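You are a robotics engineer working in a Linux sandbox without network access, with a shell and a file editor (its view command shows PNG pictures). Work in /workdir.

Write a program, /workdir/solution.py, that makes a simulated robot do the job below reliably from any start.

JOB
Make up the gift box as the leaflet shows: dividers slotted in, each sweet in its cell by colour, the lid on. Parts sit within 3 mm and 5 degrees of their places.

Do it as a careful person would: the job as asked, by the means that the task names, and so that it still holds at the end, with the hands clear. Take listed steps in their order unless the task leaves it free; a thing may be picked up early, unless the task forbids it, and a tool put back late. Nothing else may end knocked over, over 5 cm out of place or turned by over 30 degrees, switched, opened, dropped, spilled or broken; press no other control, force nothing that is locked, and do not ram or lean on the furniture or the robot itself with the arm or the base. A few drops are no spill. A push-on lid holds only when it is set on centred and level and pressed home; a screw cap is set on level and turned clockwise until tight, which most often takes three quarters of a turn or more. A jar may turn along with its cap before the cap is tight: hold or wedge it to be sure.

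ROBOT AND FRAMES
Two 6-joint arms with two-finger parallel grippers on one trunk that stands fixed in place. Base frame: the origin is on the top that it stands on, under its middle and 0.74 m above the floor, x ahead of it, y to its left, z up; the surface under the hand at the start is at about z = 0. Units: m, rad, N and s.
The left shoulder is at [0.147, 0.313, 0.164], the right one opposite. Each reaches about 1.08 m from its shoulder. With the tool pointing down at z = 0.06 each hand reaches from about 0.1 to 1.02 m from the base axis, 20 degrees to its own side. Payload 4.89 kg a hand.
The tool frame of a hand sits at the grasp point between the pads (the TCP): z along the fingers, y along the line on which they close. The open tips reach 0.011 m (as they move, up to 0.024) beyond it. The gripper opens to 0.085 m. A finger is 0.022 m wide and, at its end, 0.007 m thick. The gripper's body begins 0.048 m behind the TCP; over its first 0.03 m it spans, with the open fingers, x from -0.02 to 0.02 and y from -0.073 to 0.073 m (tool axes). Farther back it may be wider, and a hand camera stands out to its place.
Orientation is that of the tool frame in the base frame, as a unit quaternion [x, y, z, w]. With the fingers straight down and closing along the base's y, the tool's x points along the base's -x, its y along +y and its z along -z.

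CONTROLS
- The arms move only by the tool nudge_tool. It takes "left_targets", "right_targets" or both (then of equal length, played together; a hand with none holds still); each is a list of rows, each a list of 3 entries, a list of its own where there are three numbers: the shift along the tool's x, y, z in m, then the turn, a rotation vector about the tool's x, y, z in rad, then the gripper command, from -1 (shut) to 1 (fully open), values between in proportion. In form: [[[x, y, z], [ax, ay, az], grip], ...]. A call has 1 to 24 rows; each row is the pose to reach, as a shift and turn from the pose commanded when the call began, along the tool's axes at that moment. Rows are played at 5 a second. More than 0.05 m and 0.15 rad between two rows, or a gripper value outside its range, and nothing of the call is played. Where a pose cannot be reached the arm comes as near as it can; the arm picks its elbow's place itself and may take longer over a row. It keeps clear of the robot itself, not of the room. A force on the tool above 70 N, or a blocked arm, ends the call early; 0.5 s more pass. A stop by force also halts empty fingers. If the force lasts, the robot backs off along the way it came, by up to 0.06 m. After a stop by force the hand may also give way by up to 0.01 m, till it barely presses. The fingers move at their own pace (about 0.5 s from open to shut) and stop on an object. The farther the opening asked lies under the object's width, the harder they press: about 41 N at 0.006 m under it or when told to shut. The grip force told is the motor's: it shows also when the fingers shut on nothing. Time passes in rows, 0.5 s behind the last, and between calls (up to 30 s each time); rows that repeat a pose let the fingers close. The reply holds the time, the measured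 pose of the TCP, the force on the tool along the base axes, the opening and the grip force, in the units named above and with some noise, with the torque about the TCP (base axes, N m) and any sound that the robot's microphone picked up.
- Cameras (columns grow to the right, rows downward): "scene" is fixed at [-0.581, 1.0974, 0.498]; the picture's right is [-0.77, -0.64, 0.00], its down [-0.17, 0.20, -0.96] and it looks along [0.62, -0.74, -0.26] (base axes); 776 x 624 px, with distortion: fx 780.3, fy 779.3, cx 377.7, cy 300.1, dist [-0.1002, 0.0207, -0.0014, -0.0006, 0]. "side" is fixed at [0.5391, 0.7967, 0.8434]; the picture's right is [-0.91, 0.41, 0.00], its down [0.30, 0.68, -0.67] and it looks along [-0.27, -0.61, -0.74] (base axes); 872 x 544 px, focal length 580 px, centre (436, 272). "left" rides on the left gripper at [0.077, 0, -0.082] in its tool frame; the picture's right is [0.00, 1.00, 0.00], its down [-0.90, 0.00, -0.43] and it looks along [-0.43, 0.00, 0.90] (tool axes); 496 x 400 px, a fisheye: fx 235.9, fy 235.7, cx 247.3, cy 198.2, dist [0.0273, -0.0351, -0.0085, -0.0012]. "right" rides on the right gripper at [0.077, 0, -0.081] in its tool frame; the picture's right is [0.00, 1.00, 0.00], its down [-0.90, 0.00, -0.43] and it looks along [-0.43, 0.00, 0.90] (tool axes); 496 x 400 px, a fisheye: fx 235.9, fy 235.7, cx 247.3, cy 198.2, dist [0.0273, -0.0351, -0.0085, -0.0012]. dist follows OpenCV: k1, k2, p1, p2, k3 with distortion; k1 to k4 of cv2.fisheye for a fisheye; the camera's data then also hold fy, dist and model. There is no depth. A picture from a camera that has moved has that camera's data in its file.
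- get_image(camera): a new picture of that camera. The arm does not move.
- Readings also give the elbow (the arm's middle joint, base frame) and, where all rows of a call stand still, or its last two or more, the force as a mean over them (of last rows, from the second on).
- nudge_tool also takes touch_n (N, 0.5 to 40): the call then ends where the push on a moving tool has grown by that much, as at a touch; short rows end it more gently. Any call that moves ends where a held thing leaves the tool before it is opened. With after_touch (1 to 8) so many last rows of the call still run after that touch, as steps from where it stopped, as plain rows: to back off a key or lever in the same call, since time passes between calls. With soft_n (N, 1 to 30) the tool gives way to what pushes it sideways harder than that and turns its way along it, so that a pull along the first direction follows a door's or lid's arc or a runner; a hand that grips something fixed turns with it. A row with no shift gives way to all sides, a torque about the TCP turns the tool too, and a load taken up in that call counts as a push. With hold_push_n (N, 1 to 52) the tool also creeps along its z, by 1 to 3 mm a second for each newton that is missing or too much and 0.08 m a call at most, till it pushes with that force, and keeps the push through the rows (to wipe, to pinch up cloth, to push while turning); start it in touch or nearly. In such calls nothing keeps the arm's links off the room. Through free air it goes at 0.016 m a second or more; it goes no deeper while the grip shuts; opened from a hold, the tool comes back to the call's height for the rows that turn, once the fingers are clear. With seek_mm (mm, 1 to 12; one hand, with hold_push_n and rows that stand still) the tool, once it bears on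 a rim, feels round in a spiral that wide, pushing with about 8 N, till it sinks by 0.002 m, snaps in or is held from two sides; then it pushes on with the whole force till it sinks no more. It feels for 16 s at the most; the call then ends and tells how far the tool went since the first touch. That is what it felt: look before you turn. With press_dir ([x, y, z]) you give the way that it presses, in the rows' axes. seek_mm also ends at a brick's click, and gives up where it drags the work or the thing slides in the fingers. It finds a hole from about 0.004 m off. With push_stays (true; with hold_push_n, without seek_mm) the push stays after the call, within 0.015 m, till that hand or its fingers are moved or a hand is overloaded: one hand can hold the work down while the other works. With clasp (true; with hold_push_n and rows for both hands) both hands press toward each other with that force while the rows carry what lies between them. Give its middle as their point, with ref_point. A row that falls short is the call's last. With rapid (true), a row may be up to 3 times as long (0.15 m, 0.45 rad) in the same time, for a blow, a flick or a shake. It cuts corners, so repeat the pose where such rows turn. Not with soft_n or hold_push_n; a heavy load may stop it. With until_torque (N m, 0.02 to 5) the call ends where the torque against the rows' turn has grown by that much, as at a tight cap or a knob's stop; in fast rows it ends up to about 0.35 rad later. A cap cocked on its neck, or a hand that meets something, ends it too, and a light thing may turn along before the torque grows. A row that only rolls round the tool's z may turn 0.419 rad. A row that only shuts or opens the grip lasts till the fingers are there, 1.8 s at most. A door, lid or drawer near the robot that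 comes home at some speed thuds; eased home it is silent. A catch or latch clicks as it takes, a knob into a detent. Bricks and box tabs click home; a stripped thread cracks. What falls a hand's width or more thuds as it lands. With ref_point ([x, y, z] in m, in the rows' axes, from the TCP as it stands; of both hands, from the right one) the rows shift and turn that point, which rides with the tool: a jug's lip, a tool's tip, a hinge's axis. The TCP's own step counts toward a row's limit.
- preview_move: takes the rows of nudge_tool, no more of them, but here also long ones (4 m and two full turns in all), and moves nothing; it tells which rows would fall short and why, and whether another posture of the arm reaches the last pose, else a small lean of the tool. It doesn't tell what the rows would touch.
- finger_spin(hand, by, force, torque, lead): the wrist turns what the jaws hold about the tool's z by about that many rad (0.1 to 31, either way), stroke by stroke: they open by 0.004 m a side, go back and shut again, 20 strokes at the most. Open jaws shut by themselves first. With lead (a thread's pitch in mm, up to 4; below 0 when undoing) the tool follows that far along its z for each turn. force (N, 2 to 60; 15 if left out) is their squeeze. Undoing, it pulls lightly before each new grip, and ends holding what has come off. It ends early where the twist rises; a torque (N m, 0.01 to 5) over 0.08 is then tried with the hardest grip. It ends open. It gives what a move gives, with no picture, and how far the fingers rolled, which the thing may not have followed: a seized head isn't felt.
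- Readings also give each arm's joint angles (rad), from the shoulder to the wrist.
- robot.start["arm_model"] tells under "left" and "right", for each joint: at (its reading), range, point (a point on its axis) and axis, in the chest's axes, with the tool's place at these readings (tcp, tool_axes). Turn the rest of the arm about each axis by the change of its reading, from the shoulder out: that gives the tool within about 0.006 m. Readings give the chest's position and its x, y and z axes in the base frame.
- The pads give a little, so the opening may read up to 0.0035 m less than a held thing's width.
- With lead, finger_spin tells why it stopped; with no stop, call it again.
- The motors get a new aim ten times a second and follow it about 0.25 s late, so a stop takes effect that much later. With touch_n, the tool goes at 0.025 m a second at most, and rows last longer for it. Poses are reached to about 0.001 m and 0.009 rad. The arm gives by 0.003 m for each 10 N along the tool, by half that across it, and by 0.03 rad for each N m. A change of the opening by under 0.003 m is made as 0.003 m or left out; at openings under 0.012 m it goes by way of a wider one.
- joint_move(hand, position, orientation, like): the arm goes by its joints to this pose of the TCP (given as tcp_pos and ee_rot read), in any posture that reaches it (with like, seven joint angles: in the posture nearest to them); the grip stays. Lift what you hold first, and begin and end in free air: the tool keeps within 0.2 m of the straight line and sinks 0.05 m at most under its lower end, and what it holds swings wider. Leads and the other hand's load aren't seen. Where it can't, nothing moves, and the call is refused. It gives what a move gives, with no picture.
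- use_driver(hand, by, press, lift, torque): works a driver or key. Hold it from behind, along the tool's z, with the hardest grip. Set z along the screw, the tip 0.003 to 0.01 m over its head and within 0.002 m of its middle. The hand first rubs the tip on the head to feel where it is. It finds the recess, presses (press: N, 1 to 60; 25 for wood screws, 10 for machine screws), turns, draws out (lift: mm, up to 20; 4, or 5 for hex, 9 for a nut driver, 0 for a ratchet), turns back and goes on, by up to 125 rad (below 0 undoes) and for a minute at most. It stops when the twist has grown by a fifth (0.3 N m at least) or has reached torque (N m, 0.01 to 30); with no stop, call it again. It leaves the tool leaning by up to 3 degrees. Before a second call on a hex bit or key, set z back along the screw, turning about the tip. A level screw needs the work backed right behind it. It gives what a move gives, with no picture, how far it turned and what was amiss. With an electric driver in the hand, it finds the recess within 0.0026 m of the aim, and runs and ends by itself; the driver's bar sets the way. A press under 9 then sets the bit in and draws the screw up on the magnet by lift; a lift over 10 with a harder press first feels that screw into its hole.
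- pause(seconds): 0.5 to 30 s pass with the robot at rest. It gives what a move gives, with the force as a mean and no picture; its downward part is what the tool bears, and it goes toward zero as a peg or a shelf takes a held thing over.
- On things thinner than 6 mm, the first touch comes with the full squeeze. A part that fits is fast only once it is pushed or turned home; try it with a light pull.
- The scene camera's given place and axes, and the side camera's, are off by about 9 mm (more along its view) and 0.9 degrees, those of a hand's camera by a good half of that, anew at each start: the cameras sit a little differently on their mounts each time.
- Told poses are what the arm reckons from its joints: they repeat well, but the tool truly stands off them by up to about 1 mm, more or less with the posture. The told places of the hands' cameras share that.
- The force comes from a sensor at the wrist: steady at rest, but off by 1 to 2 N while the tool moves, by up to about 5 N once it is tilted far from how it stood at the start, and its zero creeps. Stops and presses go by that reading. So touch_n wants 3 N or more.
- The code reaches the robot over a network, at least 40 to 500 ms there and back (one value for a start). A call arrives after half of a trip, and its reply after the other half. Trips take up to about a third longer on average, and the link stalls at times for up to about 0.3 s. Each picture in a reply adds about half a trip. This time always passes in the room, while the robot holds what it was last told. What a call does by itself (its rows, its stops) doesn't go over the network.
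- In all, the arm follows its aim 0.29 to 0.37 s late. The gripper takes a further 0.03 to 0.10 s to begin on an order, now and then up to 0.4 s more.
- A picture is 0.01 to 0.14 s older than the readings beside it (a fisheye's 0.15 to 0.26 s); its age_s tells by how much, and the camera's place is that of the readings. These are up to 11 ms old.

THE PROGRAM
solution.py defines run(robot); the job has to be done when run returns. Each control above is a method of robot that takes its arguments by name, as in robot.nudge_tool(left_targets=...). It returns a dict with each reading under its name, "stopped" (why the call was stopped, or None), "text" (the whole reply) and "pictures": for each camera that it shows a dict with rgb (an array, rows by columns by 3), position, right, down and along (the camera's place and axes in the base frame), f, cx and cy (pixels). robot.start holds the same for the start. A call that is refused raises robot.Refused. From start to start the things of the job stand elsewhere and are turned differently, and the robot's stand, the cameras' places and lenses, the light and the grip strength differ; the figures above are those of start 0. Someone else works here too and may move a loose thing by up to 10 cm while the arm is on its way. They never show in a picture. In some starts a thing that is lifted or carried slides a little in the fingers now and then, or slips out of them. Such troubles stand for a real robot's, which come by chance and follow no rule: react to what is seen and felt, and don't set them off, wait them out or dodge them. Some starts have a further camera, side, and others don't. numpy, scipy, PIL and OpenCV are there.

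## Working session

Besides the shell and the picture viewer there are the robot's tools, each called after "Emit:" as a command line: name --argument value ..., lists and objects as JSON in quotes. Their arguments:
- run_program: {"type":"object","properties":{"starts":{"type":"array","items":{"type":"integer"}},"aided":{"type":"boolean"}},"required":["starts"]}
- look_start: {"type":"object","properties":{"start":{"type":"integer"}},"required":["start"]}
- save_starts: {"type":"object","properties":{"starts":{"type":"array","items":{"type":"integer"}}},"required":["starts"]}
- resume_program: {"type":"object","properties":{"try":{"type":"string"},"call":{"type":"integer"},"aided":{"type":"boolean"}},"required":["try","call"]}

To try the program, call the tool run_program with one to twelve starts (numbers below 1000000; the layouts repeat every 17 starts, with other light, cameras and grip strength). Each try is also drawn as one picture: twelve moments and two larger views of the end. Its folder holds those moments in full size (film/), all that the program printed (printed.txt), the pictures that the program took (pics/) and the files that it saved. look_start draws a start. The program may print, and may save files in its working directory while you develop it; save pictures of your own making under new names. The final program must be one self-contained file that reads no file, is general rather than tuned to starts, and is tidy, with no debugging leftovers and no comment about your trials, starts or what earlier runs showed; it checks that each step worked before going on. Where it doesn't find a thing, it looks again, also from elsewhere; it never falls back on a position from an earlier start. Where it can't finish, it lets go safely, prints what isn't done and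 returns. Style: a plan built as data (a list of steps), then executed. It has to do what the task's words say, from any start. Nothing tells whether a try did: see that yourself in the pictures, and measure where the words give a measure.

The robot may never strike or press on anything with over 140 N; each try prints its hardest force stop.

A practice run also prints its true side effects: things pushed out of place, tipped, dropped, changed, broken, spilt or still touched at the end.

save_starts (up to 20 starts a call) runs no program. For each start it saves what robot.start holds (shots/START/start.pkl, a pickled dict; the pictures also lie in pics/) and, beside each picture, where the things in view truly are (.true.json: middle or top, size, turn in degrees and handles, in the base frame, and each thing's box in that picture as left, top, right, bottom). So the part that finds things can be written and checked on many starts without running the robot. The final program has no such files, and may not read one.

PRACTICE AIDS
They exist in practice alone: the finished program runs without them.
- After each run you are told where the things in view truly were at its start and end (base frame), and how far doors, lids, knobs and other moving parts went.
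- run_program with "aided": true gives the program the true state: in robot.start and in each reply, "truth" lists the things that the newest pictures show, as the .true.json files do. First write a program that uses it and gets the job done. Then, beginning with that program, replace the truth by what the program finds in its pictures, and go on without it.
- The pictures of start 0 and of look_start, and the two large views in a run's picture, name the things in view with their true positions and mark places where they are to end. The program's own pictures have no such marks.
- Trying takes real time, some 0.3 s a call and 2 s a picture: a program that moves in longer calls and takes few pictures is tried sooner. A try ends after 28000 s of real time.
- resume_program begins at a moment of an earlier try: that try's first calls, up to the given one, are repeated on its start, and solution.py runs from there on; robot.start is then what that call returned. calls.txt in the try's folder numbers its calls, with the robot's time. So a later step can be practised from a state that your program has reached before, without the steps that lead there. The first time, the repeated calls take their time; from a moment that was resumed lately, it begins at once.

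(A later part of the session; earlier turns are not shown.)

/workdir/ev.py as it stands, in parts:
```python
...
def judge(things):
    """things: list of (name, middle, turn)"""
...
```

Emit:
run_program --starts '[3001,3002,3003,3004,3005,3006,3007,3008,3009,3010,3011,3012]'

```text
start 3001: the program ran to its end; ended at 1389 s after 987 calls; force stops 0; side effects: none; picture: runs/034_start3001/film.png
truly, at the start (base frame, m): wooden gift box middle [0.352, -0.095, 0.023], turned 91.0 degrees; long divider middle [0.211, -0.371, 0.02], turned -57.0 degrees; short divider middle [0.268, -0.334, 0.02], turned -57.0 degrees; long divider middle [0.239, -0.353, 0.02], turned -57.0 degrees; short divider middle [0.297, -0.316, 0.02], turned -57.0 degrees; pink mochi sweet middle [0.331, 0.216, 0.02], turned -90.0 degrees; green mochi sweet middle [0.257, 0.291, 0.02], turned -53.0 degrees; purple mochi sweet middle [0.182, 0.143, 0.02], turned -16.0 degrees; white mochi sweet middle [0.257, 0.217, 0.02], turned 21.0 degrees; yellow mochi sweet middle [0.183, 0.291, 0.02], turned 58.0 degrees; white mochi sweet middle [0.33, 0.142, 0.02], turned 95.0 degrees; purple mochi sweet middle [0.256, 0.143, 0.02], turned 132.0 degrees; green mochi sweet middle [0.183, 0.217, 0.02], turned 169.0 degrees; pink mochi sweet middle [0.331, 0.29, 0.02], turned -154.0 degrees; clear lid middle [0.52, -0.396, 0.016], turned -43.0 degrees; gift box leaflet middle [0.611, -0.011, 0.133], turned -89.0 degrees
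truly, at the end (base frame, m): wooden gift box middle [0.353, -0.093, 0.023], turned 91.0 degrees; long divider middle [0.384, -0.093, 0.018], turned 91.0 degrees; short divider middle [0.353, -0.059, 0.018], turned 1.0 degrees; long divider middle [0.323, -0.094, 0.018], turned 91.0 degrees; short divider middle [0.354, -0.128, 0.018], turned 1.0 degrees; pink mochi sweet middle [0.415, -0.022, 0.022], turned -114.0 degrees; green mochi sweet middle [0.415, -0.093, 0.022], turned -81.0 degrees; purple mochi sweet middle [0.29, -0.024, 0.022], turned 37.0 degrees; white mochi sweet middle [0.356, -0.163, 0.022], turned 1.0 degrees; yellow mochi sweet middle [0.354, -0.094, 0.022], turned 46.0 degrees; white mochi sweet middle [0.353, -0.024, 0.022], turned 83.0 degrees; purple mochi sweet middle [0.416, -0.162, 0.022], turned 126.0 degrees; green mochi sweet middle [0.291, -0.094, 0.022], turned 67.0 degrees; pink mochi sweet middle [0.292, -0.165, 0.022], turned 64.0 degrees; clear lid middle [0.354, -0.093, 0.056], turned 91.0 degrees; divider holder middle [0.254, -0.343, 0.009], turned -57.0 degrees
slot in the second long divider: it has slipped out of the right hand
put the purple sweet in row 3, cell 1: the left hand was stopped: stopped in row 3 (left hand): the held thing left the tool; the commanded pose is now the measured one
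The gift box is made up.

start 3002: the program ran to its end; ended at 1496 s after 822 calls; force stops 0; side effects: none; picture: runs/034_start3002/film.png
truly, at the start (base frame, m): wooden gift box middle [0.288, 0.025, 0.023], turned -173.0 degrees; long divider middle [0.184, -0.215, 0.02], turned -108.0 degrees; short divider middle [0.249, -0.236, 0.02], turned -108.0 degrees; long divider middle [0.217, -0.226, 0.02], turned -108.0 degrees; short divider middle [0.281, -0.246, 0.02], turned -108.0 degrees; pink mochi sweet middle [0.356, 0.334, 0.02], turned -74.0 degrees; green mochi sweet middle [0.265, 0.385, 0.02], turned -37.0 degrees; purple mochi sweet middle [0.234, 0.222, 0.02], turned 0.0 degrees; white mochi sweet middle [0.285, 0.314, 0.02], turned 37.0 degrees; yellow mochi sweet middle [0.194, 0.365, 0.02], turned 74.0 degrees; white mochi sweet middle [0.376, 0.262, 0.02], turned 111.0 degrees; purple mochi sweet middle [0.305, 0.242, 0.02], turned 148.0 degrees; green mochi sweet middle [0.214, 0.293, 0.02], turned -175.0 degrees; pink mochi sweet middle [0.336, 0.405, 0.02], turned -138.0 degrees; clear lid middle [0.478, -0.356, 0.016], turned 61.0 degrees; gift box leaflet middle [0.573, 0.111, 0.133], turned -88.0 degrees
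truly, at the end (base frame, m): wooden gift box middle [0.29, 0.026, 0.023], turned -174.0 degrees; long divider middle [0.287, 0.056, 0.018], turned -174.0 degrees; short divider middle [0.256, 0.022, 0.018], turned -84.0 degrees; long divider middle [0.294, -0.005, 0.018], turned -173.0 degrees; short divider middle [0.325, 0.03, 0.018], turned -84.0 degrees; pink mochi sweet middle [0.213, 0.08, 0.022], turned -127.0 degrees; green mochi sweet middle [0.282, 0.088, 0.022], turned -98.0 degrees; purple mochi sweet middle [0.227, -0.043, 0.022], turned -104.0 degrees; white mochi sweet middle [0.359, 0.033, 0.022], turned -15.0 degrees; yellow mochi sweet middle [0.29, 0.026, 0.022], turned 29.0 degrees; white mochi sweet middle [0.221, 0.018, 0.022], turned -7.0 degrees; purple mochi sweet middle [0.353, 0.095, 0.022], turned -144.0 degrees; green mochi sweet middle [0.297, -0.036, 0.022], turned 157.0 degrees; pink mochi sweet middle [0.366, -0.028, 0.022], turned 151.0 degrees; clear lid middle [0.29, 0.026, 0.056], turned 6.0 degrees; sweets tray middle [0.285, 0.314, 0.006], turned -74.0 degrees
The gift box is made up.

start 3003: the program ran to its end; ended at 1215 s after 779 calls; force stops 0; side effects: none; picture: runs/034_start3003/film.png
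truly, at the start (base frame, m): wooden gift box middle [0.276, -0.052, 0.023], turned -167.0 degrees; long divider middle [0.243, -0.316, 0.02], turned -76.0 degrees; short divider middle [0.309, -0.3, 0.02], turned -76.0 degrees; long divider middle [0.276, -0.308, 0.02], turned -76.0 degrees; short divider middle [0.342, -0.292, 0.02], turned -76.0 degrees; pink mochi sweet middle [0.352, 0.248, 0.02], turned -78.0 degrees; green mochi sweet middle [0.264, 0.304, 0.02], turned -41.0 degrees; purple mochi sweet middle [0.223, 0.144, 0.02], turned -4.0 degrees; white mochi sweet middle [0.279, 0.232, 0.02], turned 33.0 degrees; yellow mochi sweet middle [0.191, 0.289, 0.02], turned 70.0 degrees; white mochi sweet middle [0.368, 0.175, 0.02], turned 107.0 degrees; purple mochi sweet middle [0.295, 0.16, 0.02], turned 144.0 degrees; green mochi sweet middle [0.207, 0.216, 0.02], turned -179.0 degrees; pink mochi sweet middle [0.336, 0.32, 0.02], turned -142.0 degrees; clear lid middle [0.569, -0.293, 0.016], turned 9.0 degrees; gift box leaflet middle [0.584, 0.081, 0.133], turned -85.0 degrees
truly, at the end (base frame, m): wooden gift box middle [0.278, -0.052, 0.023], turned -167.0 degrees; long divider middle [0.27, -0.022, 0.018], turned -167.0 degrees; short divider middle [0.243, -0.06, 0.018], turned 103.0 degrees; long divider middle [0.284, -0.082, 0.018], turned 13.0 degrees; short divider middle [0.311, -0.043, 0.018], turned 103.0 degrees; pink mochi sweet middle [0.196, -0.007, 0.022], turned 174.0 degrees; green mochi sweet middle [0.291, -0.112, 0.022], turned -73.0 degrees; purple mochi sweet middle [0.223, -0.128, 0.022], turned -84.0 degrees; white mochi sweet middle [0.346, -0.035, 0.022], turned 8.0 degrees; yellow mochi sweet middle [0.278, -0.052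, 0.022], turned 54.0 degrees; white mochi sweet middle [0.21, -0.067, 0.022], turned 11.0 degrees; purple mochi sweet middle [0.331, 0.025, 0.022], turned 132.0 degrees; green mochi sweet middle [0.264, 0.009, 0.022], turned 165.0 degrees; pink mochi sweet middle [0.359, -0.096, 0.022], turned 173.0 degrees; clear lid middle [0.278, -0.052, 0.056], turned 13.0 degrees; divider holder middle [0.292, -0.304, 0.009], turned -76.0 degrees
The gift box is made up.

start 3004: the program ran to its end; ended at 1346 s after 772 calls; force stops 0; side effects: none; picture: runs/034_start3004/film.png
truly, at the start (base frame, m): wooden gift box middle [0.345, -0.125, 0.023], turned 175.0 degrees; long divider middle [0.215, -0.398, 0.02], turned -96.0 degrees; short divider middle [0.283, -0.406, 0.02], turned -96.0 degrees; long divider middle [0.249, -0.402, 0.02], turned -96.0 degrees; short divider middle [0.316, -0.409, 0.02], turned -96.0 degrees; pink mochi sweet middle [0.396, 0.228, 0.02], turned -80.0 degrees; green mochi sweet middle [0.31, 0.287, 0.02], turned -43.0 degrees; purple mochi sweet middle [0.264, 0.128, 0.02], turned -6.0 degrees; white mochi sweet middle [0.323, 0.214, 0.02], turned 31.0 degrees; yellow mochi sweet middle [0.237, 0.274, 0.02], turned 68.0 degrees; white mochi sweet middle [0.41, 0.155, 0.02], turned 105.0 degrees; purple mochi sweet middle [0.337, 0.142, 0.02], turned 142.0 degrees; green mochi sweet middle [0.251, 0.201, 0.02], turned 179.0 degrees; pink mochi sweet middle [0.383, 0.301, 0.02], turned -144.0 degrees; clear lid middle [0.512, -0.418, 0.016], turned -61.0 degrees; gift box leaflet middle [0.594, -0.005, 0.133], turned -94.0 degrees
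truly, at the end (base frame, m): wooden gift box middle [0.347, -0.124, 0.023], turned 175.0 degrees; long divider middle [0.35, -0.093, 0.018], turned -5.0 degrees; short divider middle [0.313, -0.121, 0.018], turned -95.0 degrees; long divider middle [0.345, -0.155, 0.018], turned 175.0 degrees; short divider middle [0.383, -0.127, 0.018], turned 85.0 degrees; pink mochi sweet middle [0.282, -0.056, 0.022], turned -127.0 degrees; green mochi sweet middle [0.342, -0.186, 0.022], turned -100.0 degrees; purple mochi sweet middle [0.272, -0.18, 0.022], turned -106.0 degrees; white mochi sweet middle [0.277, -0.118, 0.022], turned -10.0 degrees; yellow mochi sweet middle [0.348, -0.124, 0.022], turned 32.0 degrees; white mochi sweet middle [0.416, -0.13, 0.022], turned 69.0 degrees; purple mochi sweet middle [0.422, -0.069, 0.022], turned -147.0 degrees; green mochi sweet middle [0.353, -0.062, 0.022], turned -113.0 degrees; pink mochi sweet middle [0.411, -0.192, 0.022], turned 158.0 degrees; clear lid middle [0.347, -0.124, 0.056], turned -5.0 degrees; divider holder middle [0.266, -0.404, 0.009], turned -96.0 degrees
The gift box is made up.

start 3005: the program ran to its end; ended at 1283 s after 930 calls; force stops 0; side effects: none; picture: runs/034_start3005/film.png
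truly, at the start (base frame, m): wooden gift box middle [0.363, 0.009, 0.023], turned -91.0 degrees; long divider middle [0.153, -0.254, 0.02], turned -82.0 degrees; short divider middle [0.221, -0.245, 0.02], turned -82.0 degrees; long divider middle [0.187, -0.25, 0.02], turned -82.0 degrees; short divider middle [0.254, -0.24, 0.02], turned -82.0 degrees; pink mochi sweet middle [0.371, 0.257, 0.02], turned -90.0 degrees; green mochi sweet middle [0.298, 0.331, 0.02], turned -53.0 degrees; purple mochi sweet middle [0.223, 0.184, 0.02], turned -16.0 degrees; white mochi sweet middle [0.297, 0.257, 0.02], turned 21.0 degrees; yellow mochi sweet middle [0.224, 0.332, 0.02], turned 58.0 degrees; white mochi sweet middle [0.371, 0.183, 0.02], turned 95.0 degrees; purple mochi sweet middle [0.297, 0.183, 0.02], turned 132.0 degrees; green mochi sweet middle [0.223, 0.258, 0.02], turned 169.0 degrees; pink mochi sweet middle [0.372, 0.331, 0.02], turned -154.0 degrees; clear lid middle [0.45, -0.365, 0.016], turned -47.0 degrees; gift box leaflet middle [0.599, 0.082, 0.133], turned -89.0 degrees
truly, at the end (base frame, m): wooden gift box middle [0.364, 0.013, 0.023], turned -91.0 degrees; long divider middle [0.333, 0.014, 0.018], turned -91.0 degrees; short divider middle [0.363, -0.022, 0.018], turned 179.0 degrees; long divider middle [0.395, 0.012, 0.018], turned -91.0 degrees; short divider middle [0.365, 0.048, 0.018], turned 179.0 degrees; pink mochi sweet middle [0.302, -0.056, 0.022], turned -121.0 degrees; green mochi sweet middle [0.302, 0.014, 0.022], turned -105.0 degrees; purple mochi sweet middle [0.425, -0.059, 0.022], turned -28.0 degrees; white mochi sweet middle [0.366, 0.082, 0.022], turned 65.0 degrees; yellow mochi sweet middle [0.365, 0.013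, 0.022], turned 27.0 degrees; white mochi sweet middle [0.363, -0.058, 0.022], turned 72.0 degrees; purple mochi sweet middle [0.304, 0.083, 0.022], turned -169.0 degrees; green mochi sweet middle [0.427, 0.011, 0.022], turned 153.0 degrees; pink mochi sweet middle [0.428, 0.082, 0.022], turned -126.0 degrees; clear lid middle [0.364, 0.013, 0.056], turned 89.0 degrees; sweets tray middle [0.297, 0.257, 0.006], turned -90.0 degrees
slot in the second long divider: it has slipped out of the right hand
slot in the first short divider: it has slipped out of the right hand
put the white sweet in row 2, cell 3: it has slipped out of the left hand
put the green sweet in row 3, cell 2: it has slipped out of the left hand
The gift box is made up.

start 3006: the program ran to its end; ended at 1474 s after 790 calls; force stops 0; side effects: none; picture: runs/034_start3006/film.png
truly, at the start (base frame, m): wooden gift box middle [0.318, -0.104, 0.023], turned -67.0 degrees; long divider middle [0.243, -0.397, 0.02], turned -68.0 degrees; short divider middle [0.306, -0.372, 0.02], turned -68.0 degrees; long divider middle [0.274, -0.384, 0.02], turned -68.0 degrees; short divider middle [0.338, -0.359, 0.02], turned -68.0 degrees; pink mochi sweet middle [0.361, 0.238, 0.02], turned -72.0 degrees; green mochi sweet middle [0.268, 0.286, 0.02], turned -35.0 degrees; purple mochi sweet middle [0.243, 0.122, 0.02], turned 2.0 degrees; white mochi sweet middle [0.291, 0.215, 0.02], turned 39.0 degrees; yellow mochi sweet middle [0.198, 0.263, 0.02], turned 76.0 degrees; white mochi sweet middle [0.384, 0.167, 0.02], turned 113.0 degrees; purple mochi sweet middle [0.314, 0.145, 0.02], turned 150.0 degrees; green mochi sweet middle [0.221, 0.193, 0.02], turned -173.0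 degrees; pink mochi sweet middle [0.339, 0.308, 0.02], turned -136.0 degrees; clear lid middle [0.55, -0.432, 0.016], turned -135.0 degrees; gift box leaflet middle [0.607, -0.021, 0.133], turned -88.0 degrees
truly, at the end (base frame, m): wooden gift box middle [0.321, -0.104, 0.023], turned -67.0 degrees; long divider middle [0.349, -0.092, 0.018], turned 113.0 degrees; short divider middle [0.334, -0.136, 0.018], turned 23.0 degrees; long divider middle [0.292, -0.116, 0.018], turned 113.0 degrees; short divider middle [0.307, -0.072, 0.018], turned 23.0 degrees; pink mochi sweet middle [0.35, -0.016, 0.022], turned -80.0 degrees; green mochi sweet middle [0.264, -0.127, 0.022], turned -140.0 degrees; purple mochi sweet middle [0.236, -0.064, 0.022], turned -80.0 degrees; white mochi sweet middle [0.349, -0.168, 0.022], turned 39.0 degrees; yellow mochi sweet middle [0.321, -0.104, 0.022], turned 89.0 degrees; white mochi sweet middle [0.294, -0.04, 0.022], turned 117.0 degrees; purple mochi sweet middle [0.405, -0.144, 0.022], turned 161.0 degrees; green mochi sweet middle [0.378, -0.08, 0.022], turned -163.0 degrees; pink mochi sweet middle [0.291, -0.193, 0.022], turned 101.0 degrees; clear lid middle [0.321, -0.103, 0.056], turned -67.0 degrees; divider holder middle [0.291, -0.378, 0.009], turned -69.0 degrees
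The gift box is made up.

start 3007: the program ran to its end; ended at 1623 s after 1078 calls; force stops 0; side effects: none; picture: runs/034_start3007/film.png
truly, at the start (base frame, m): wooden gift box middle [0.33, 0.005, 0.023], turned -98.0 degrees; long divider middle [0.197, -0.277, 0.02], turned -113.0 degrees; short divider middle [0.259, -0.304, 0.02], turned -113.0 degrees; long divider middle [0.228, -0.291, 0.02], turned -113.0 degrees; short divider middle [0.29, -0.318, 0.02], turned -113.0 degrees; pink mochi sweet middle [0.363, 0.329, 0.02], turned -88.0 degrees; green mochi sweet middle [0.286, 0.399, 0.02], turned -51.0 degrees; purple mochi sweet middle [0.218, 0.248, 0.02], turned -14.0 degrees; white mochi sweet middle [0.289, 0.325, 0.02], turned 23.0 degrees; yellow mochi sweet middle [0.212, 0.396, 0.02], turned 60.0 degrees; white mochi sweet middle [0.366, 0.255, 0.02], turned 97.0 degrees; purple mochi sweet middle [0.292, 0.252, 0.02], turned 134.0 degrees; green mochi sweet middle [0.215, 0.322, 0.02], turned 171.0 degrees; pink mochi sweet middle [0.36, 0.403, 0.02], turned -152.0 degrees; clear lid middle [0.471, -0.295, 0.016], turned -81.0 degrees; gift box leaflet middle [0.582, 0.084, 0.133], turned -92.0 degrees
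truly, at the end (base frame, m): wooden gift box middle [0.266, 0.044, 0.023], turned -99.0 degrees; long divider middle [0.235, 0.049, 0.018], turned -99.0 degrees; short divider middle [0.271, 0.079, 0.018], turned 171.0 degrees; long divider middle [0.296, 0.039, 0.018], turned -99.0 degrees; short divider middle [0.26, 0.009, 0.018], turned 171.0 degrees; pink mochi sweet middle [0.337, 0.103, 0.022], turned -74.0 degrees; green mochi sweet middle [0.205, 0.053, 0.022], turned 162.0 degrees; purple mochi sweet middle [0.316, -0.034, 0.022], turned -35.0 degrees; white mochi sweet middle [0.276, 0.114, 0.022], turned 43.0 degrees; yellow mochi sweet middle [0.265, 0.044, 0.022], turned 0.0 degrees; white mochi sweet middle [0.256, -0.026, 0.022], turned 56.0 degrees; purple mochi sweet middle [0.215, 0.123, 0.022], turned 173.0 degrees; green mochi sweet middle [0.327, 0.034, 0.022], turned 134.0 degrees; pink mochi sweet middle [0.194, -0.015, 0.022], turned 138.0 degrees; clear lid middle [0.266, 0.044, 0.056], turned 81.0 degrees; sweets tray middle [0.289, 0.325, 0.006], turned -88.0 degrees
look at the box with the left hand: the pictures of the box do not agree
put the pink sweet in row 1, cell 1: it has slipped out of the left hand
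  while recovering: it has slipped out of the left hand
put the pink sweet in row 1, cell 1: it has slipped out of the left hand
put the yellow sweet in row 2, cell 2: the yellow sweet is not where it was seen
The gift box is made up.

start 3008: the program ran to its end; ended at 1227 s after 803 calls; force stops 0; side effects: none; picture: runs/034_start3008/film.png
truly, at the start (base frame, m): wooden gift box middle [0.289, -0.004, 0.023], turned -169.0 degrees; long divider middle [0.193, -0.279, 0.02], turned -73.0 degrees; short divider middle [0.258, -0.26, 0.02], turned -73.0 degrees; long divider middle [0.225, -0.269, 0.02], turned -73.0 degrees; short divider middle [0.291, -0.25, 0.02], turned -73.0 degrees; pink mochi sweet middle [0.416, 0.32, 0.02], turned -97.0 degrees; green mochi sweet middle [0.351, 0.402, 0.02], turned -60.0 degrees; purple mochi sweet middle [0.26, 0.263, 0.02], turned -23.0 degrees; white mochi sweet middle [0.342, 0.328, 0.02], turned 14.0 degrees; yellow mochi sweet middle [0.277, 0.41, 0.02], turned 51.0 degrees; white mochi sweet middle [0.407, 0.246, 0.02], turned 88.0 degrees; purple mochi sweet middle [0.334, 0.255, 0.02], turned 125.0 degrees; green mochi sweet middle [0.269, 0.337, 0.02], turned 162.0 degrees; pink mochi sweet middle [0.424, 0.393, 0.02], turned -161.0 degrees; clear lid middle [0.539, -0.372, 0.016], turned 109.0 degrees; gift box leaflet middle [0.614, 0.092, 0.133], turned -91.0 degrees
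truly, at the end (base frame, m): wooden gift box middle [0.289, -0.003, 0.023], turned -168.0 degrees; long divider middle [0.282, 0.028, 0.018], turned -168.0 degrees; short divider middle [0.254, -0.01, 0.018], turned 102.0 degrees; long divider middle [0.295, -0.033, 0.018], turned -168.0 degrees; short divider middle [0.323, 0.005, 0.018], turned 102.0 degrees; pink mochi sweet middle [0.208, 0.044, 0.022], turned 140.0 degrees; green mochi sweet middle [0.276, 0.058, 0.022], turned -122.0 degrees; purple mochi sweet middle [0.234, -0.078, 0.022], turned -132.0 degrees; white mochi sweet middle [0.357, 0.012, 0.022], turned -33.0 degrees; yellow mochi sweet middle [0.288, -0.003, 0.022], turned -5.0 degrees; white mochi sweet middle [0.22, -0.018, 0.022], turned -22.0 degrees; purple mochi sweet middle [0.344, 0.073, 0.022], turned 93.0 degrees; green mochi sweet middle [0.302, -0.064, 0.022], turned 125.0 degrees; pink mochi sweet middle [0.37, -0.049, 0.022], turned 136.0 degrees; clear lid middle [0.288, -0.003, 0.056], turned -168.0 degrees; sweets tray middle [0.342, 0.328, 0.006], turned -97.0 degrees
put the pink sweet in row 3, cell 3: the pink sweet is not where it was seen
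The gift box is made up.

start 3009: the program ran to its end; ended at 1159 s after 790 calls; force stops 0; side effects: none; picture: runs/034_start3009/film.png
truly, at the start (base frame, m): wooden gift box middle [0.345, 0.048, 0.023], turned 8.0 degrees; long divider middle [0.138, -0.176, 0.02], turned -95.0 degrees; short divider middle [0.206, -0.181, 0.02], turned -95.0 degrees; long divider middle [0.172, -0.178, 0.02], turned -95.0 degrees; short divider middle [0.24, -0.184, 0.02], turned -95.0 degrees; pink mochi sweet middle [0.45, 0.407, 0.02], turned -90.0 degrees; green mochi sweet middle [0.376, 0.48, 0.02], turned -53.0 degrees; purple mochi sweet middle [0.303, 0.332, 0.02], turned -16.0 degrees; white mochi sweet middle [0.376, 0.406, 0.02], turned 21.0 degrees; yellow mochi sweet middle [0.302, 0.48, 0.02], turned 58.0 degrees; white mochi sweet middle [0.451, 0.333, 0.02], turned 95.0 degrees; purple mochi sweet middle [0.377, 0.332, 0.02], turned 132.0 degrees; green mochi sweet middle [0.302, 0.406, 0.02], turned 169.0 degrees; pink mochi sweet middle [0.45, 0.481, 0.02], turned -154.0 degrees; clear lid middle [0.48, -0.245, 0.016], turned 9.0 degrees; sweets tray middle [0.376, 0.406, 0.006], turned -90.0 degrees
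truly, at the end (base frame, m): wooden gift box middle [0.346, 0.049, 0.023], turned 8.0 degrees; long divider middle [0.342, 0.08, 0.018], turned -172.0 degrees; short divider middle [0.381, 0.054, 0.018], turned -82.0 degrees; long divider middle [0.351, 0.019, 0.018], turned -172.0 degrees; short divider middle [0.311, 0.045, 0.018], turned -82.0 degrees; pink mochi sweet middle [0.268, 0.1, 0.022], turned -150.0 degrees; green mochi sweet middle [0.338, 0.11, 0.022], turned -28.0 degrees; purple mochi sweet middle [0.286, -0.023, 0.022], turned -147.0 degrees; white mochi sweet middle [0.415, 0.058, 0.022], turned -44.0 degrees; yellow mochi sweet middle [0.347, 0.048, 0.022], turned -58.0 degrees; white mochi sweet middle [0.277, 0.039, 0.022], turned 45.0 degrees; purple mochi sweet middle [0.407, 0.121, 0.022], turned -176.0 degrees; green mochi sweet middle [0.354, -0.012, 0.022], turned 68.0 degrees; pink mochi sweet middle [0.424, -0.002, 0.022], turned 135.0 degrees; clear lid middle [0.346, 0.049, 0.056], turned 8.0 degrees; sweets tray middle [0.376, 0.406, 0.006], turned -90.0 degrees
The gift box is made up.

start 3010: the program ran to its end; ended at 1463 s after 903 calls; force stops 0; side effects: none; picture: runs/034_start3010/film.png
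truly, at the start (base frame, m): wooden gift box middle [0.362, 0.014, 0.023], turned -4.0 degrees; long divider middle [0.156, -0.214, 0.02], turned -127.0 degrees; short divider middle [0.21, -0.254, 0.02], turned -127.0 degrees; long divider middle [0.183, -0.234, 0.02], turned -127.0 degrees; short divider middle [0.238, -0.275, 0.02], turned -127.0 degrees; pink mochi sweet middle [0.36, 0.325, 0.02], turned -89.0 degrees; green mochi sweet middle [0.285, 0.398, 0.02], turned -52.0 degrees; purple mochi sweet middle [0.212, 0.25, 0.02], turned -15.0 degrees; white mochi sweet middle [0.286, 0.324, 0.02], turned 22.0 degrees; yellow mochi sweet middle [0.211, 0.398, 0.02], turned 59.0 degrees; white mochi sweet middle [0.36, 0.251, 0.02], turned 96.0 degrees; purple mochi sweet middle [0.286, 0.25, 0.02], turned 133.0 degrees; green mochi sweet middle [0.212, 0.324, 0.02], turned 170.0 degrees; pink mochi sweet middle [0.359, 0.399, 0.02], turned -153.0 degrees; clear lid middle [0.462, -0.342, 0.016], turned 122.0 degrees; red tape gun middle [0.204, 0.904, 0.029], turned 10.0 degrees
truly, at the end (base frame, m): wooden gift box middle [0.364, 0.014, 0.023], turned -4.0 degrees; long divider middle [0.366, 0.045, 0.018], turned 176.0 degrees; short divider middle [0.399, 0.012, 0.018], turned -94.0 degrees; long divider middle [0.362, -0.017, 0.018], turned 176.0 degrees; short divider middle [0.329, 0.017, 0.018], turned -94.0 degrees; pink mochi sweet middle [0.298, 0.081, 0.022], turned -82.0 degrees; green mochi sweet middle [0.368, 0.076, 0.022], turned -3.0 degrees; purple mochi sweet middle [0.291, -0.043, 0.022], turned -45.0 degrees; white mochi sweet middle [0.434, 0.009, 0.022], turned -35.0 degrees; yellow mochi sweet middle [0.364, 0.014, 0.022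], turned -11.0 degrees; white mochi sweet middle [0.294, 0.019, 0.022], turned 47.0 degrees; purple mochi sweet middle [0.438, 0.071, 0.022], turned -172.0 degrees; green mochi sweet middle [0.361, -0.048, 0.022], turned 124.0 degrees; pink mochi sweet middle [0.429, -0.052, 0.022], turned 129.0 degrees; clear lid middle [0.363, 0.014, 0.056], turned 176.0 degrees; sweets tray middle [0.286, 0.324, 0.006], turned -89.0 degrees
put the pink sweet in row 1, cell 1: the pink sweet is not where it was seen
The gift box is made up.

start 3011: the program ran to its end; ended at 1312 s after 850 calls; force stops 0; side effects: none; picture: runs/034_start3011/film.png
truly, at the start (base frame, m): wooden gift box middle [0.325, 0.047, 0.023], turned -84.0 degrees; long divider middle [0.062, -0.184, 0.02], turned -77.0 degrees; short divider middle [0.128, -0.169, 0.02], turned -77.0 degrees; long divider middle [0.095, -0.177, 0.02], turned -77.0 degrees; short divider middle [0.161, -0.162, 0.02], turned -77.0 degrees; pink mochi sweet middle [0.392, 0.344, 0.02], turned -90.0 degrees; green mochi sweet middle [0.319, 0.418, 0.02], turned -53.0 degrees; purple mochi sweet middle [0.244, 0.271, 0.02], turned -16.0 degrees; white mochi sweet middle [0.318, 0.344, 0.02], turned 21.0 degrees; yellow mochi sweet middle [0.245, 0.419, 0.02], turned 58.0 degrees; white mochi sweet middle [0.392, 0.27, 0.02], turned 95.0 degrees; purple mochi sweet middle [0.318, 0.27, 0.02], turned 132.0 degrees; green mochi sweet middle [0.244, 0.345, 0.02], turned 169.0 degrees; pink mochi sweet middle [0.393, 0.418, 0.02], turned -154.0 degrees; clear lid middle [0.429, -0.294, 0.016], turned 115.0 degrees; gift box leaflet middle [0.572, 0.163, 0.133], turned -89.0 degrees
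truly, at the end (base frame, m): wooden gift box middle [0.325, 0.049, 0.023], turned -84.0 degrees; long divider middle [0.294, 0.045, 0.018], turned -84.0 degrees; short divider middle [0.329, 0.014, 0.018], turned -174.0 degrees; long divider middle [0.356, 0.052, 0.018], turned -84.0 degrees; short divider middle [0.321, 0.083, 0.018], turned -174.0 degrees; pink mochi sweet middle [0.379, 0.125, 0.022], turned -56.0 degrees; green mochi sweet middle [0.386, 0.056, 0.022], turned -116.0 degrees; purple mochi sweet middle [0.255, 0.111, 0.022], turned -31.0 degrees; white mochi sweet middle [0.333, -0.022, 0.022], turned -25.0 degrees; yellow mochi sweet middle [0.325, 0.049, 0.022], turned 4.0 degrees; white mochi sweet middle [0.317, 0.117, 0.022], turned 143.0 degrees; purple mochi sweet middle [0.394, -0.014, 0.022], turned 103.0 degrees; green mochi sweet middle [0.264, 0.041, 0.022], turned 30.0 degrees; pink mochi sweet middle [0.27, -0.028, 0.022], turned 47.0 degrees; clear lid middle [0.325, 0.048, 0.056], turned -84.0 degrees; sweets tray middle [0.318, 0.344, 0.006], turned -90.0 degrees
slot in the first short divider: it has slipped out of the right hand
put the green sweet in row 3, cell 2: the green sweet is not where it was seen
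The gift box is made up.

start 3012: the program ran to its end; ended at 1166 s after 817 calls; force stops 0; side effects: none; picture: runs/034_start3012/film.png
truly, at the start (base frame, m): wooden gift box middle [0.332, -0.114, 0.023], turned -83.0 degrees; long divider middle [0.218, -0.401, 0.02], turned -94.0 degrees; short divider middle [0.286, -0.406, 0.02], turned -94.0 degrees; long divider middle [0.252, -0.403, 0.02], turned -94.0 degrees; short divider middle [0.32, -0.408, 0.02], turned -94.0 degrees; pink mochi sweet middle [0.325, 0.18, 0.02], turned -111.0 degrees; green mochi sweet middle [0.281, 0.276, 0.02], turned -74.0 degrees; purple mochi sweet middle [0.16, 0.163, 0.02], turned -37.0 degrees; white mochi sweet middle [0.255, 0.206, 0.02], turned 0.0 degrees; yellow mochi sweet middle [0.212, 0.302, 0.02], turned 37.0 degrees; white mochi sweet middle [0.299, 0.111, 0.02], turned 74.0 degrees; purple mochi sweet middle [0.229, 0.137, 0.02], turned 111.0 degrees; green mochi sweet middle [0.186, 0.233, 0.02], turned 148.0 degrees; pink mochi sweet middle [0.351, 0.25, 0.02], turned -175.0 degrees; clear lid middle [0.491, -0.45, 0.016], turned 89.0 degrees; gift box leaflet middle [0.592, -0.059, 0.133], turned -85.0 degrees
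truly, at the end (base frame, m): wooden gift box middle [0.333, -0.113, 0.023], turned -83.0 degrees; long divider middle [0.364, -0.11, 0.018], turned -83.0 degrees; short divider middle [0.329, -0.078, 0.018], turned 7.0 degrees; long divider middle [0.302, -0.117, 0.018], turned -83.0 degrees; short divider middle [0.337, -0.148, 0.018], turned 7.0 degrees; pink mochi sweet middle [0.279, -0.191, 0.022], turned 136.0 degrees; green mochi sweet middle [0.395, -0.106, 0.022], turned -102.0 degrees; purple mochi sweet middle [0.263, -0.051, 0.022], turned -131.0 degrees; white mochi sweet middle [0.342, -0.183, 0.022], turned -11.0 degrees; yellow mochi sweet middle [0.334, -0.114, 0.022], turned 24.0 degrees; white mochi sweet middle [0.325, -0.044, 0.022], turned 75.0 degrees; purple mochi sweet middle [0.402, -0.175, 0.022], turned 115.0 degrees; green mochi sweet middle [0.271, -0.121, 0.022], turned 50.0 degrees; pink mochi sweet middle [0.386, -0.036, 0.022], turned 161.0 degrees; clear lid middle [0.333, -0.113, 0.056], turned -83.0 degrees; divider holder middle [0.268, -0.405, 0.009], turned -94.0 degrees
The gift box is made up.
```

```bash
cd /workdir && cat > t6.py <<'EOF'
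from ev import judge
N=['wooden gift box','long divider','short divider','long divider','short divider']+[c+' mochi' for c in 'pink green purple white yellow white purple green pink'.split()]+['clear lid']
Z=[23]+[18]*4+[22]*9+[56]
import sys
for line in open(sys.argv[1]):
    s,rest=line.split(':'); rows=[[float(v) for v in r.split()] for r in rest.split(',')]
    print(s,judge([(n,(r[0]/1000,r[1]/1000,z/1000),r[2] if len(r)>2 else 0) for n,z,r in zip(N,Z,rows)]))
EOF
cat > v/034.txt <<'EOF'
3001:353 -93 91,384 -93 91,353 -59 1,323 -94 91,354 -128 1,415 -22,415 -93,290 -24,356 -163,354 -94,353 -24,416 -162,291 -94,292 -165,354 -93 91
3002:290 26 -174,287 56 -174,256 22 -84,294 -5 -173,325 30 -84,213 80,282 88,227 -43,359 33,290 26,221 18,353 95,297 -36,366 -28,290 26 6
3003:278 -52 -167,270 -22 -167,243 -60 103,284 -82 13,311 -43 103,196 -7,291 -112,223 -128,346 -35,278 -52,210 -67,331 25,264 9,359 -96,278 -52 13
3004:347 -124 175,350 -93 -5,313 -121 -95,345 -155 175,383 -127 85,282 -56,342 -186,272 -180,277 -118,348 -124,416 -130,422 -69,353 -62,411 -192,347 -124 -5
3005:364 13 -91,333 14 -91,363 -22 179,395 12 -91,365 48 179,302 -56,302 14,425 -59,366 82,365 13,363 -58,304 83,427 11,428 82,364 13 89
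3006:321 -104 -67,349 -92 113,334 -136 23,292 -116 113,307 -72 23,350 -16,264 -127,236 -64,349 -168,321 -104,294 -40,405 -144,378 -80,291 -193,321 -103 -67
3007:266 44 -99,235 49 -99,271 79 171,296 39 -99,260 9 171,337 103,205 53,316 -34,276 114,265 44,256 -26,215 123,327 34,194 -15,266 44 81
3008:289 -3 -168,282 28 -168,254 -10 102,295 -33 -168,323 5 102,208 44,276 58,234 -78,357 12,288 -3,220 -18,344 73,302 -64,370 -49,288 -3 -168
3009:346 49 8,342 80 -172,381 54 -82,351 19 -172,311 45 -82,268 100,338 110,286 -23,415 58,347 48,277 39,407 121,354 -12,424 -2,346 49 8
3010:364 14 -4,366 45 176,399 12 -94,362 -17 176,329 17 -94,298 81,368 76,291 -43,434 9,364 14,294 19,438 71,361 -48,429 -52,363 14 176
3011:325 49 -84,294 45 -84,329 14 -174,356 52 -84,321 83 -174,379 125,386 56,255 111,333 -22,325 49,317 117,394 -14,264 41,270 -28,325 48 -84
3012:333 -113 -83,364 -110 -83,329 -78 7,302 -117 -83,337 -148 7,279 -191,395 -106,263 -51,342 -183,334 -114,325 -44,402 -175,271 -121,386 -36,333 -113 -83
EOF
python3 t6.py v/034.txt
```

```text
3001 div[4] 1.2 sweet[9] 1.8 lid[1] 1.0 OK
3002 div[4] 0.9 sweet[9] 1.6 lid[1] 0.0 OK
3003 div[4] 1.6 sweet[9] 1.5 lid[1] 0.0 OK
3004 div[4] 1.1 sweet[9] 1.0 lid[1] 0.0 OK
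3005 div[4] 0.5 sweet[9] 1.4 lid[1] 0.0 OK
3006 div[4] 0.7 sweet[9] 1.2 lid[1] 1.0 OK
3007 div[4] 0.7 sweet[9] 1.3 lid[1] 0.0 OK
3008 div[4] 0.9 sweet[9] 1.0 lid[1] 1.0 OK
3009 div[4] 1.0 sweet[9] 1.4 lid[1] 0.0 OK
3010 div[4] 0.6 sweet[9] 1.3 lid[1] 1.0 OK
3011 div[4] 0.9 sweet[9] 1.8 lid[1] 1.0 OK
3012 div[4] 0.8 sweet[9] 1.4 lid[1] 0.0 OK
```

View /workdir/runs/034_start3007/film.png

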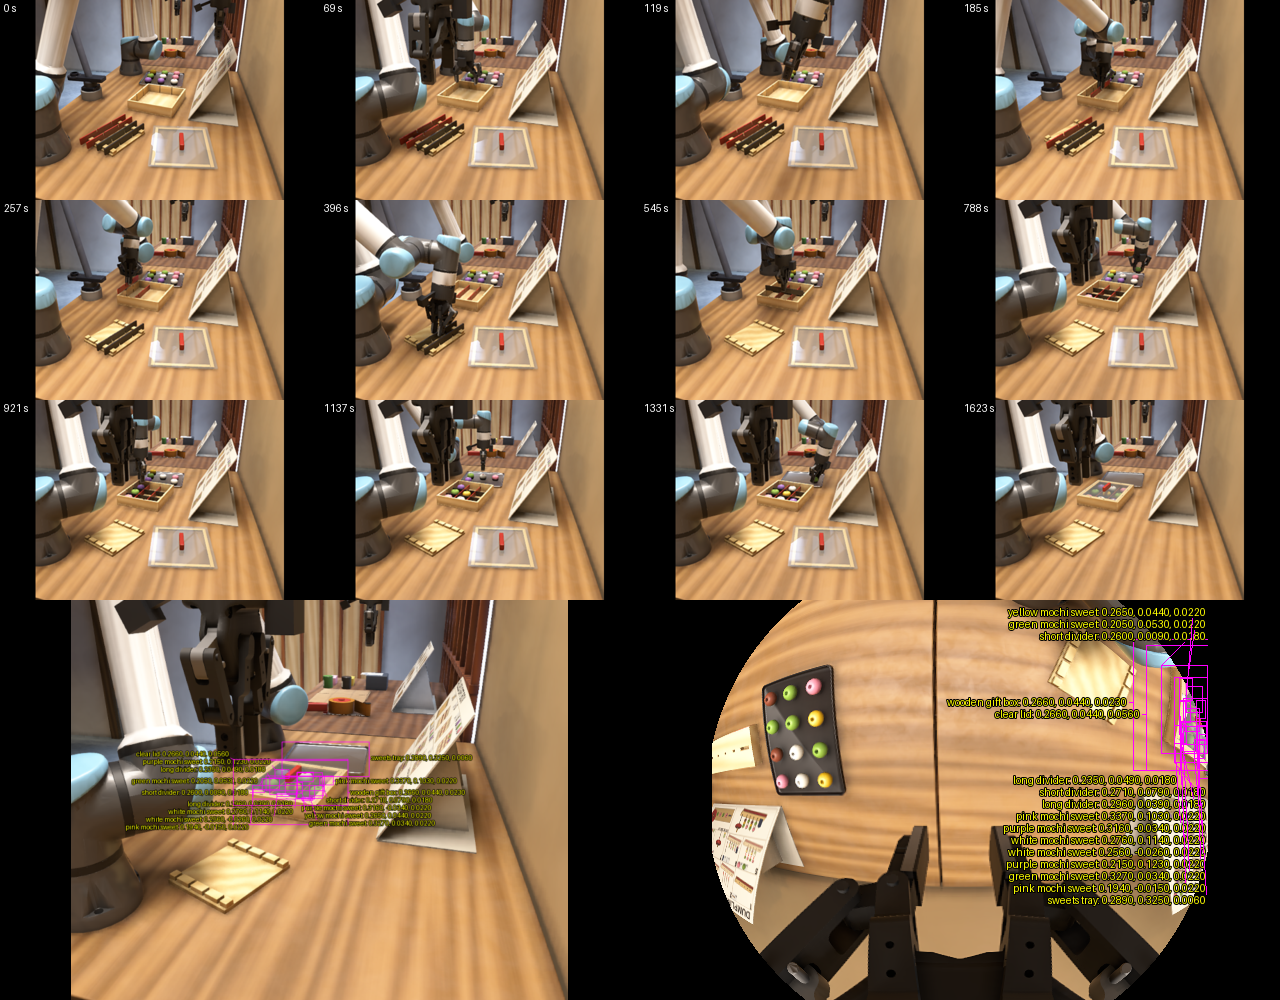

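```bash
cd /workdir && cmp solution.py v/solution_034.py && echo same && python3 -m py_compile solution.py && wc -l solution.py && grep -nE "open\(|pickle|truth|imwrite|np\.load|np\.save|\.json" solution.py; echo "--- printed"; for d in runs/034_start*; do echo "== $d"; cat $d/printed.txt | head -20; done; echo; python3 t6.py v/034.txt | tail -30
```

```text
same
2013 solution.py
--- printed
== runs/034_start3001
slot in the second long divider: it has slipped out of the right hand
put the purple sweet in row 3, cell 1: the left hand was stopped: stopped in row 3 (left hand): the held thing left the tool; the commanded pose is now the measured one
The gift box is made up.
== runs/034_start3002
The gift box is made up.
== runs/034_start3003
The gift box is made up.
== runs/034_start3004
The gift box is made up.
== runs/034_start3005
slot in the second long divider: it has slipped out of the right hand
slot in the first short divider: it has slipped out of the right hand
put the white sweet in row 2, cell 3: it has slipped out of the left hand
put the green sweet in row 3, cell 2: it has slipped out of the left hand
The gift box is made up.
== runs/034_start3006
The gift box is made up.
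== runs/034_start3007
look at the box with the left hand: the pictures of the box do not agree
put the pink sweet in row 1, cell 1: it has slipped out of the left hand
  while recovering: it has slipped out of the left hand
put the pink sweet in row 1, cell 1: it has slipped out of the left hand
put the yellow sweet in row 2, cell 2: the yellow sweet is not where it was seen
The gift box is made up.
== runs/034_start3008
put the pink sweet in row 3, cell 3: the pink sweet is not where it was seen
The gift box is made up.
== runs/034_start3009
The gift box is made up.
== runs/034_start3010
put the pink sweet in row 1, cell 1: the pink sweet is not where it was seen
The gift box is made up.
== runs/034_start3011
slot in the first short divider: it has slipped out of the right hand
put the green sweet in row 3, cell 2: the green sweet is not where it was seen
The gift box is made up.
== runs/034_start3012
The gift box is made up.

3001 div[4] 1.2 sweet[9] 1.8 lid[1] 1.0 OK
3002 div[4] 0.9 sweet[9] 1.6 lid[1] 0.0 OK
3003 div[4] 1.6 sweet[9] 1.5 lid[1] 0.0 OK
3004 div[4] 1.1 sweet[9] 1.0 lid[1] 0.0 OK
3005 div[4] 0.5 sweet[9] 1.4 lid[1] 0.0 OK
3006 div[4] 0.7 sweet[9] 1.2 lid[1] 1.0 OK
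3007 div[4] 0.7 sweet[9] 1.3 lid[1] 0.0 OK
3008 div[4] 0.9 sweet[9] 1.0 lid[1] 1.0 OK
3009 div[4] 1.0 sweet[9] 1.4 lid[1] 0.0 OK
3010 div[4] 0.6 sweet[9] 1.3 lid[1] 1.0 OK
3011 div[4] 0.9 sweet[9] 1.8 lid[1] 1.0 OK
3012 div[4] 0.8 sweet[9] 1.4 lid[1] 0.0 OK
```

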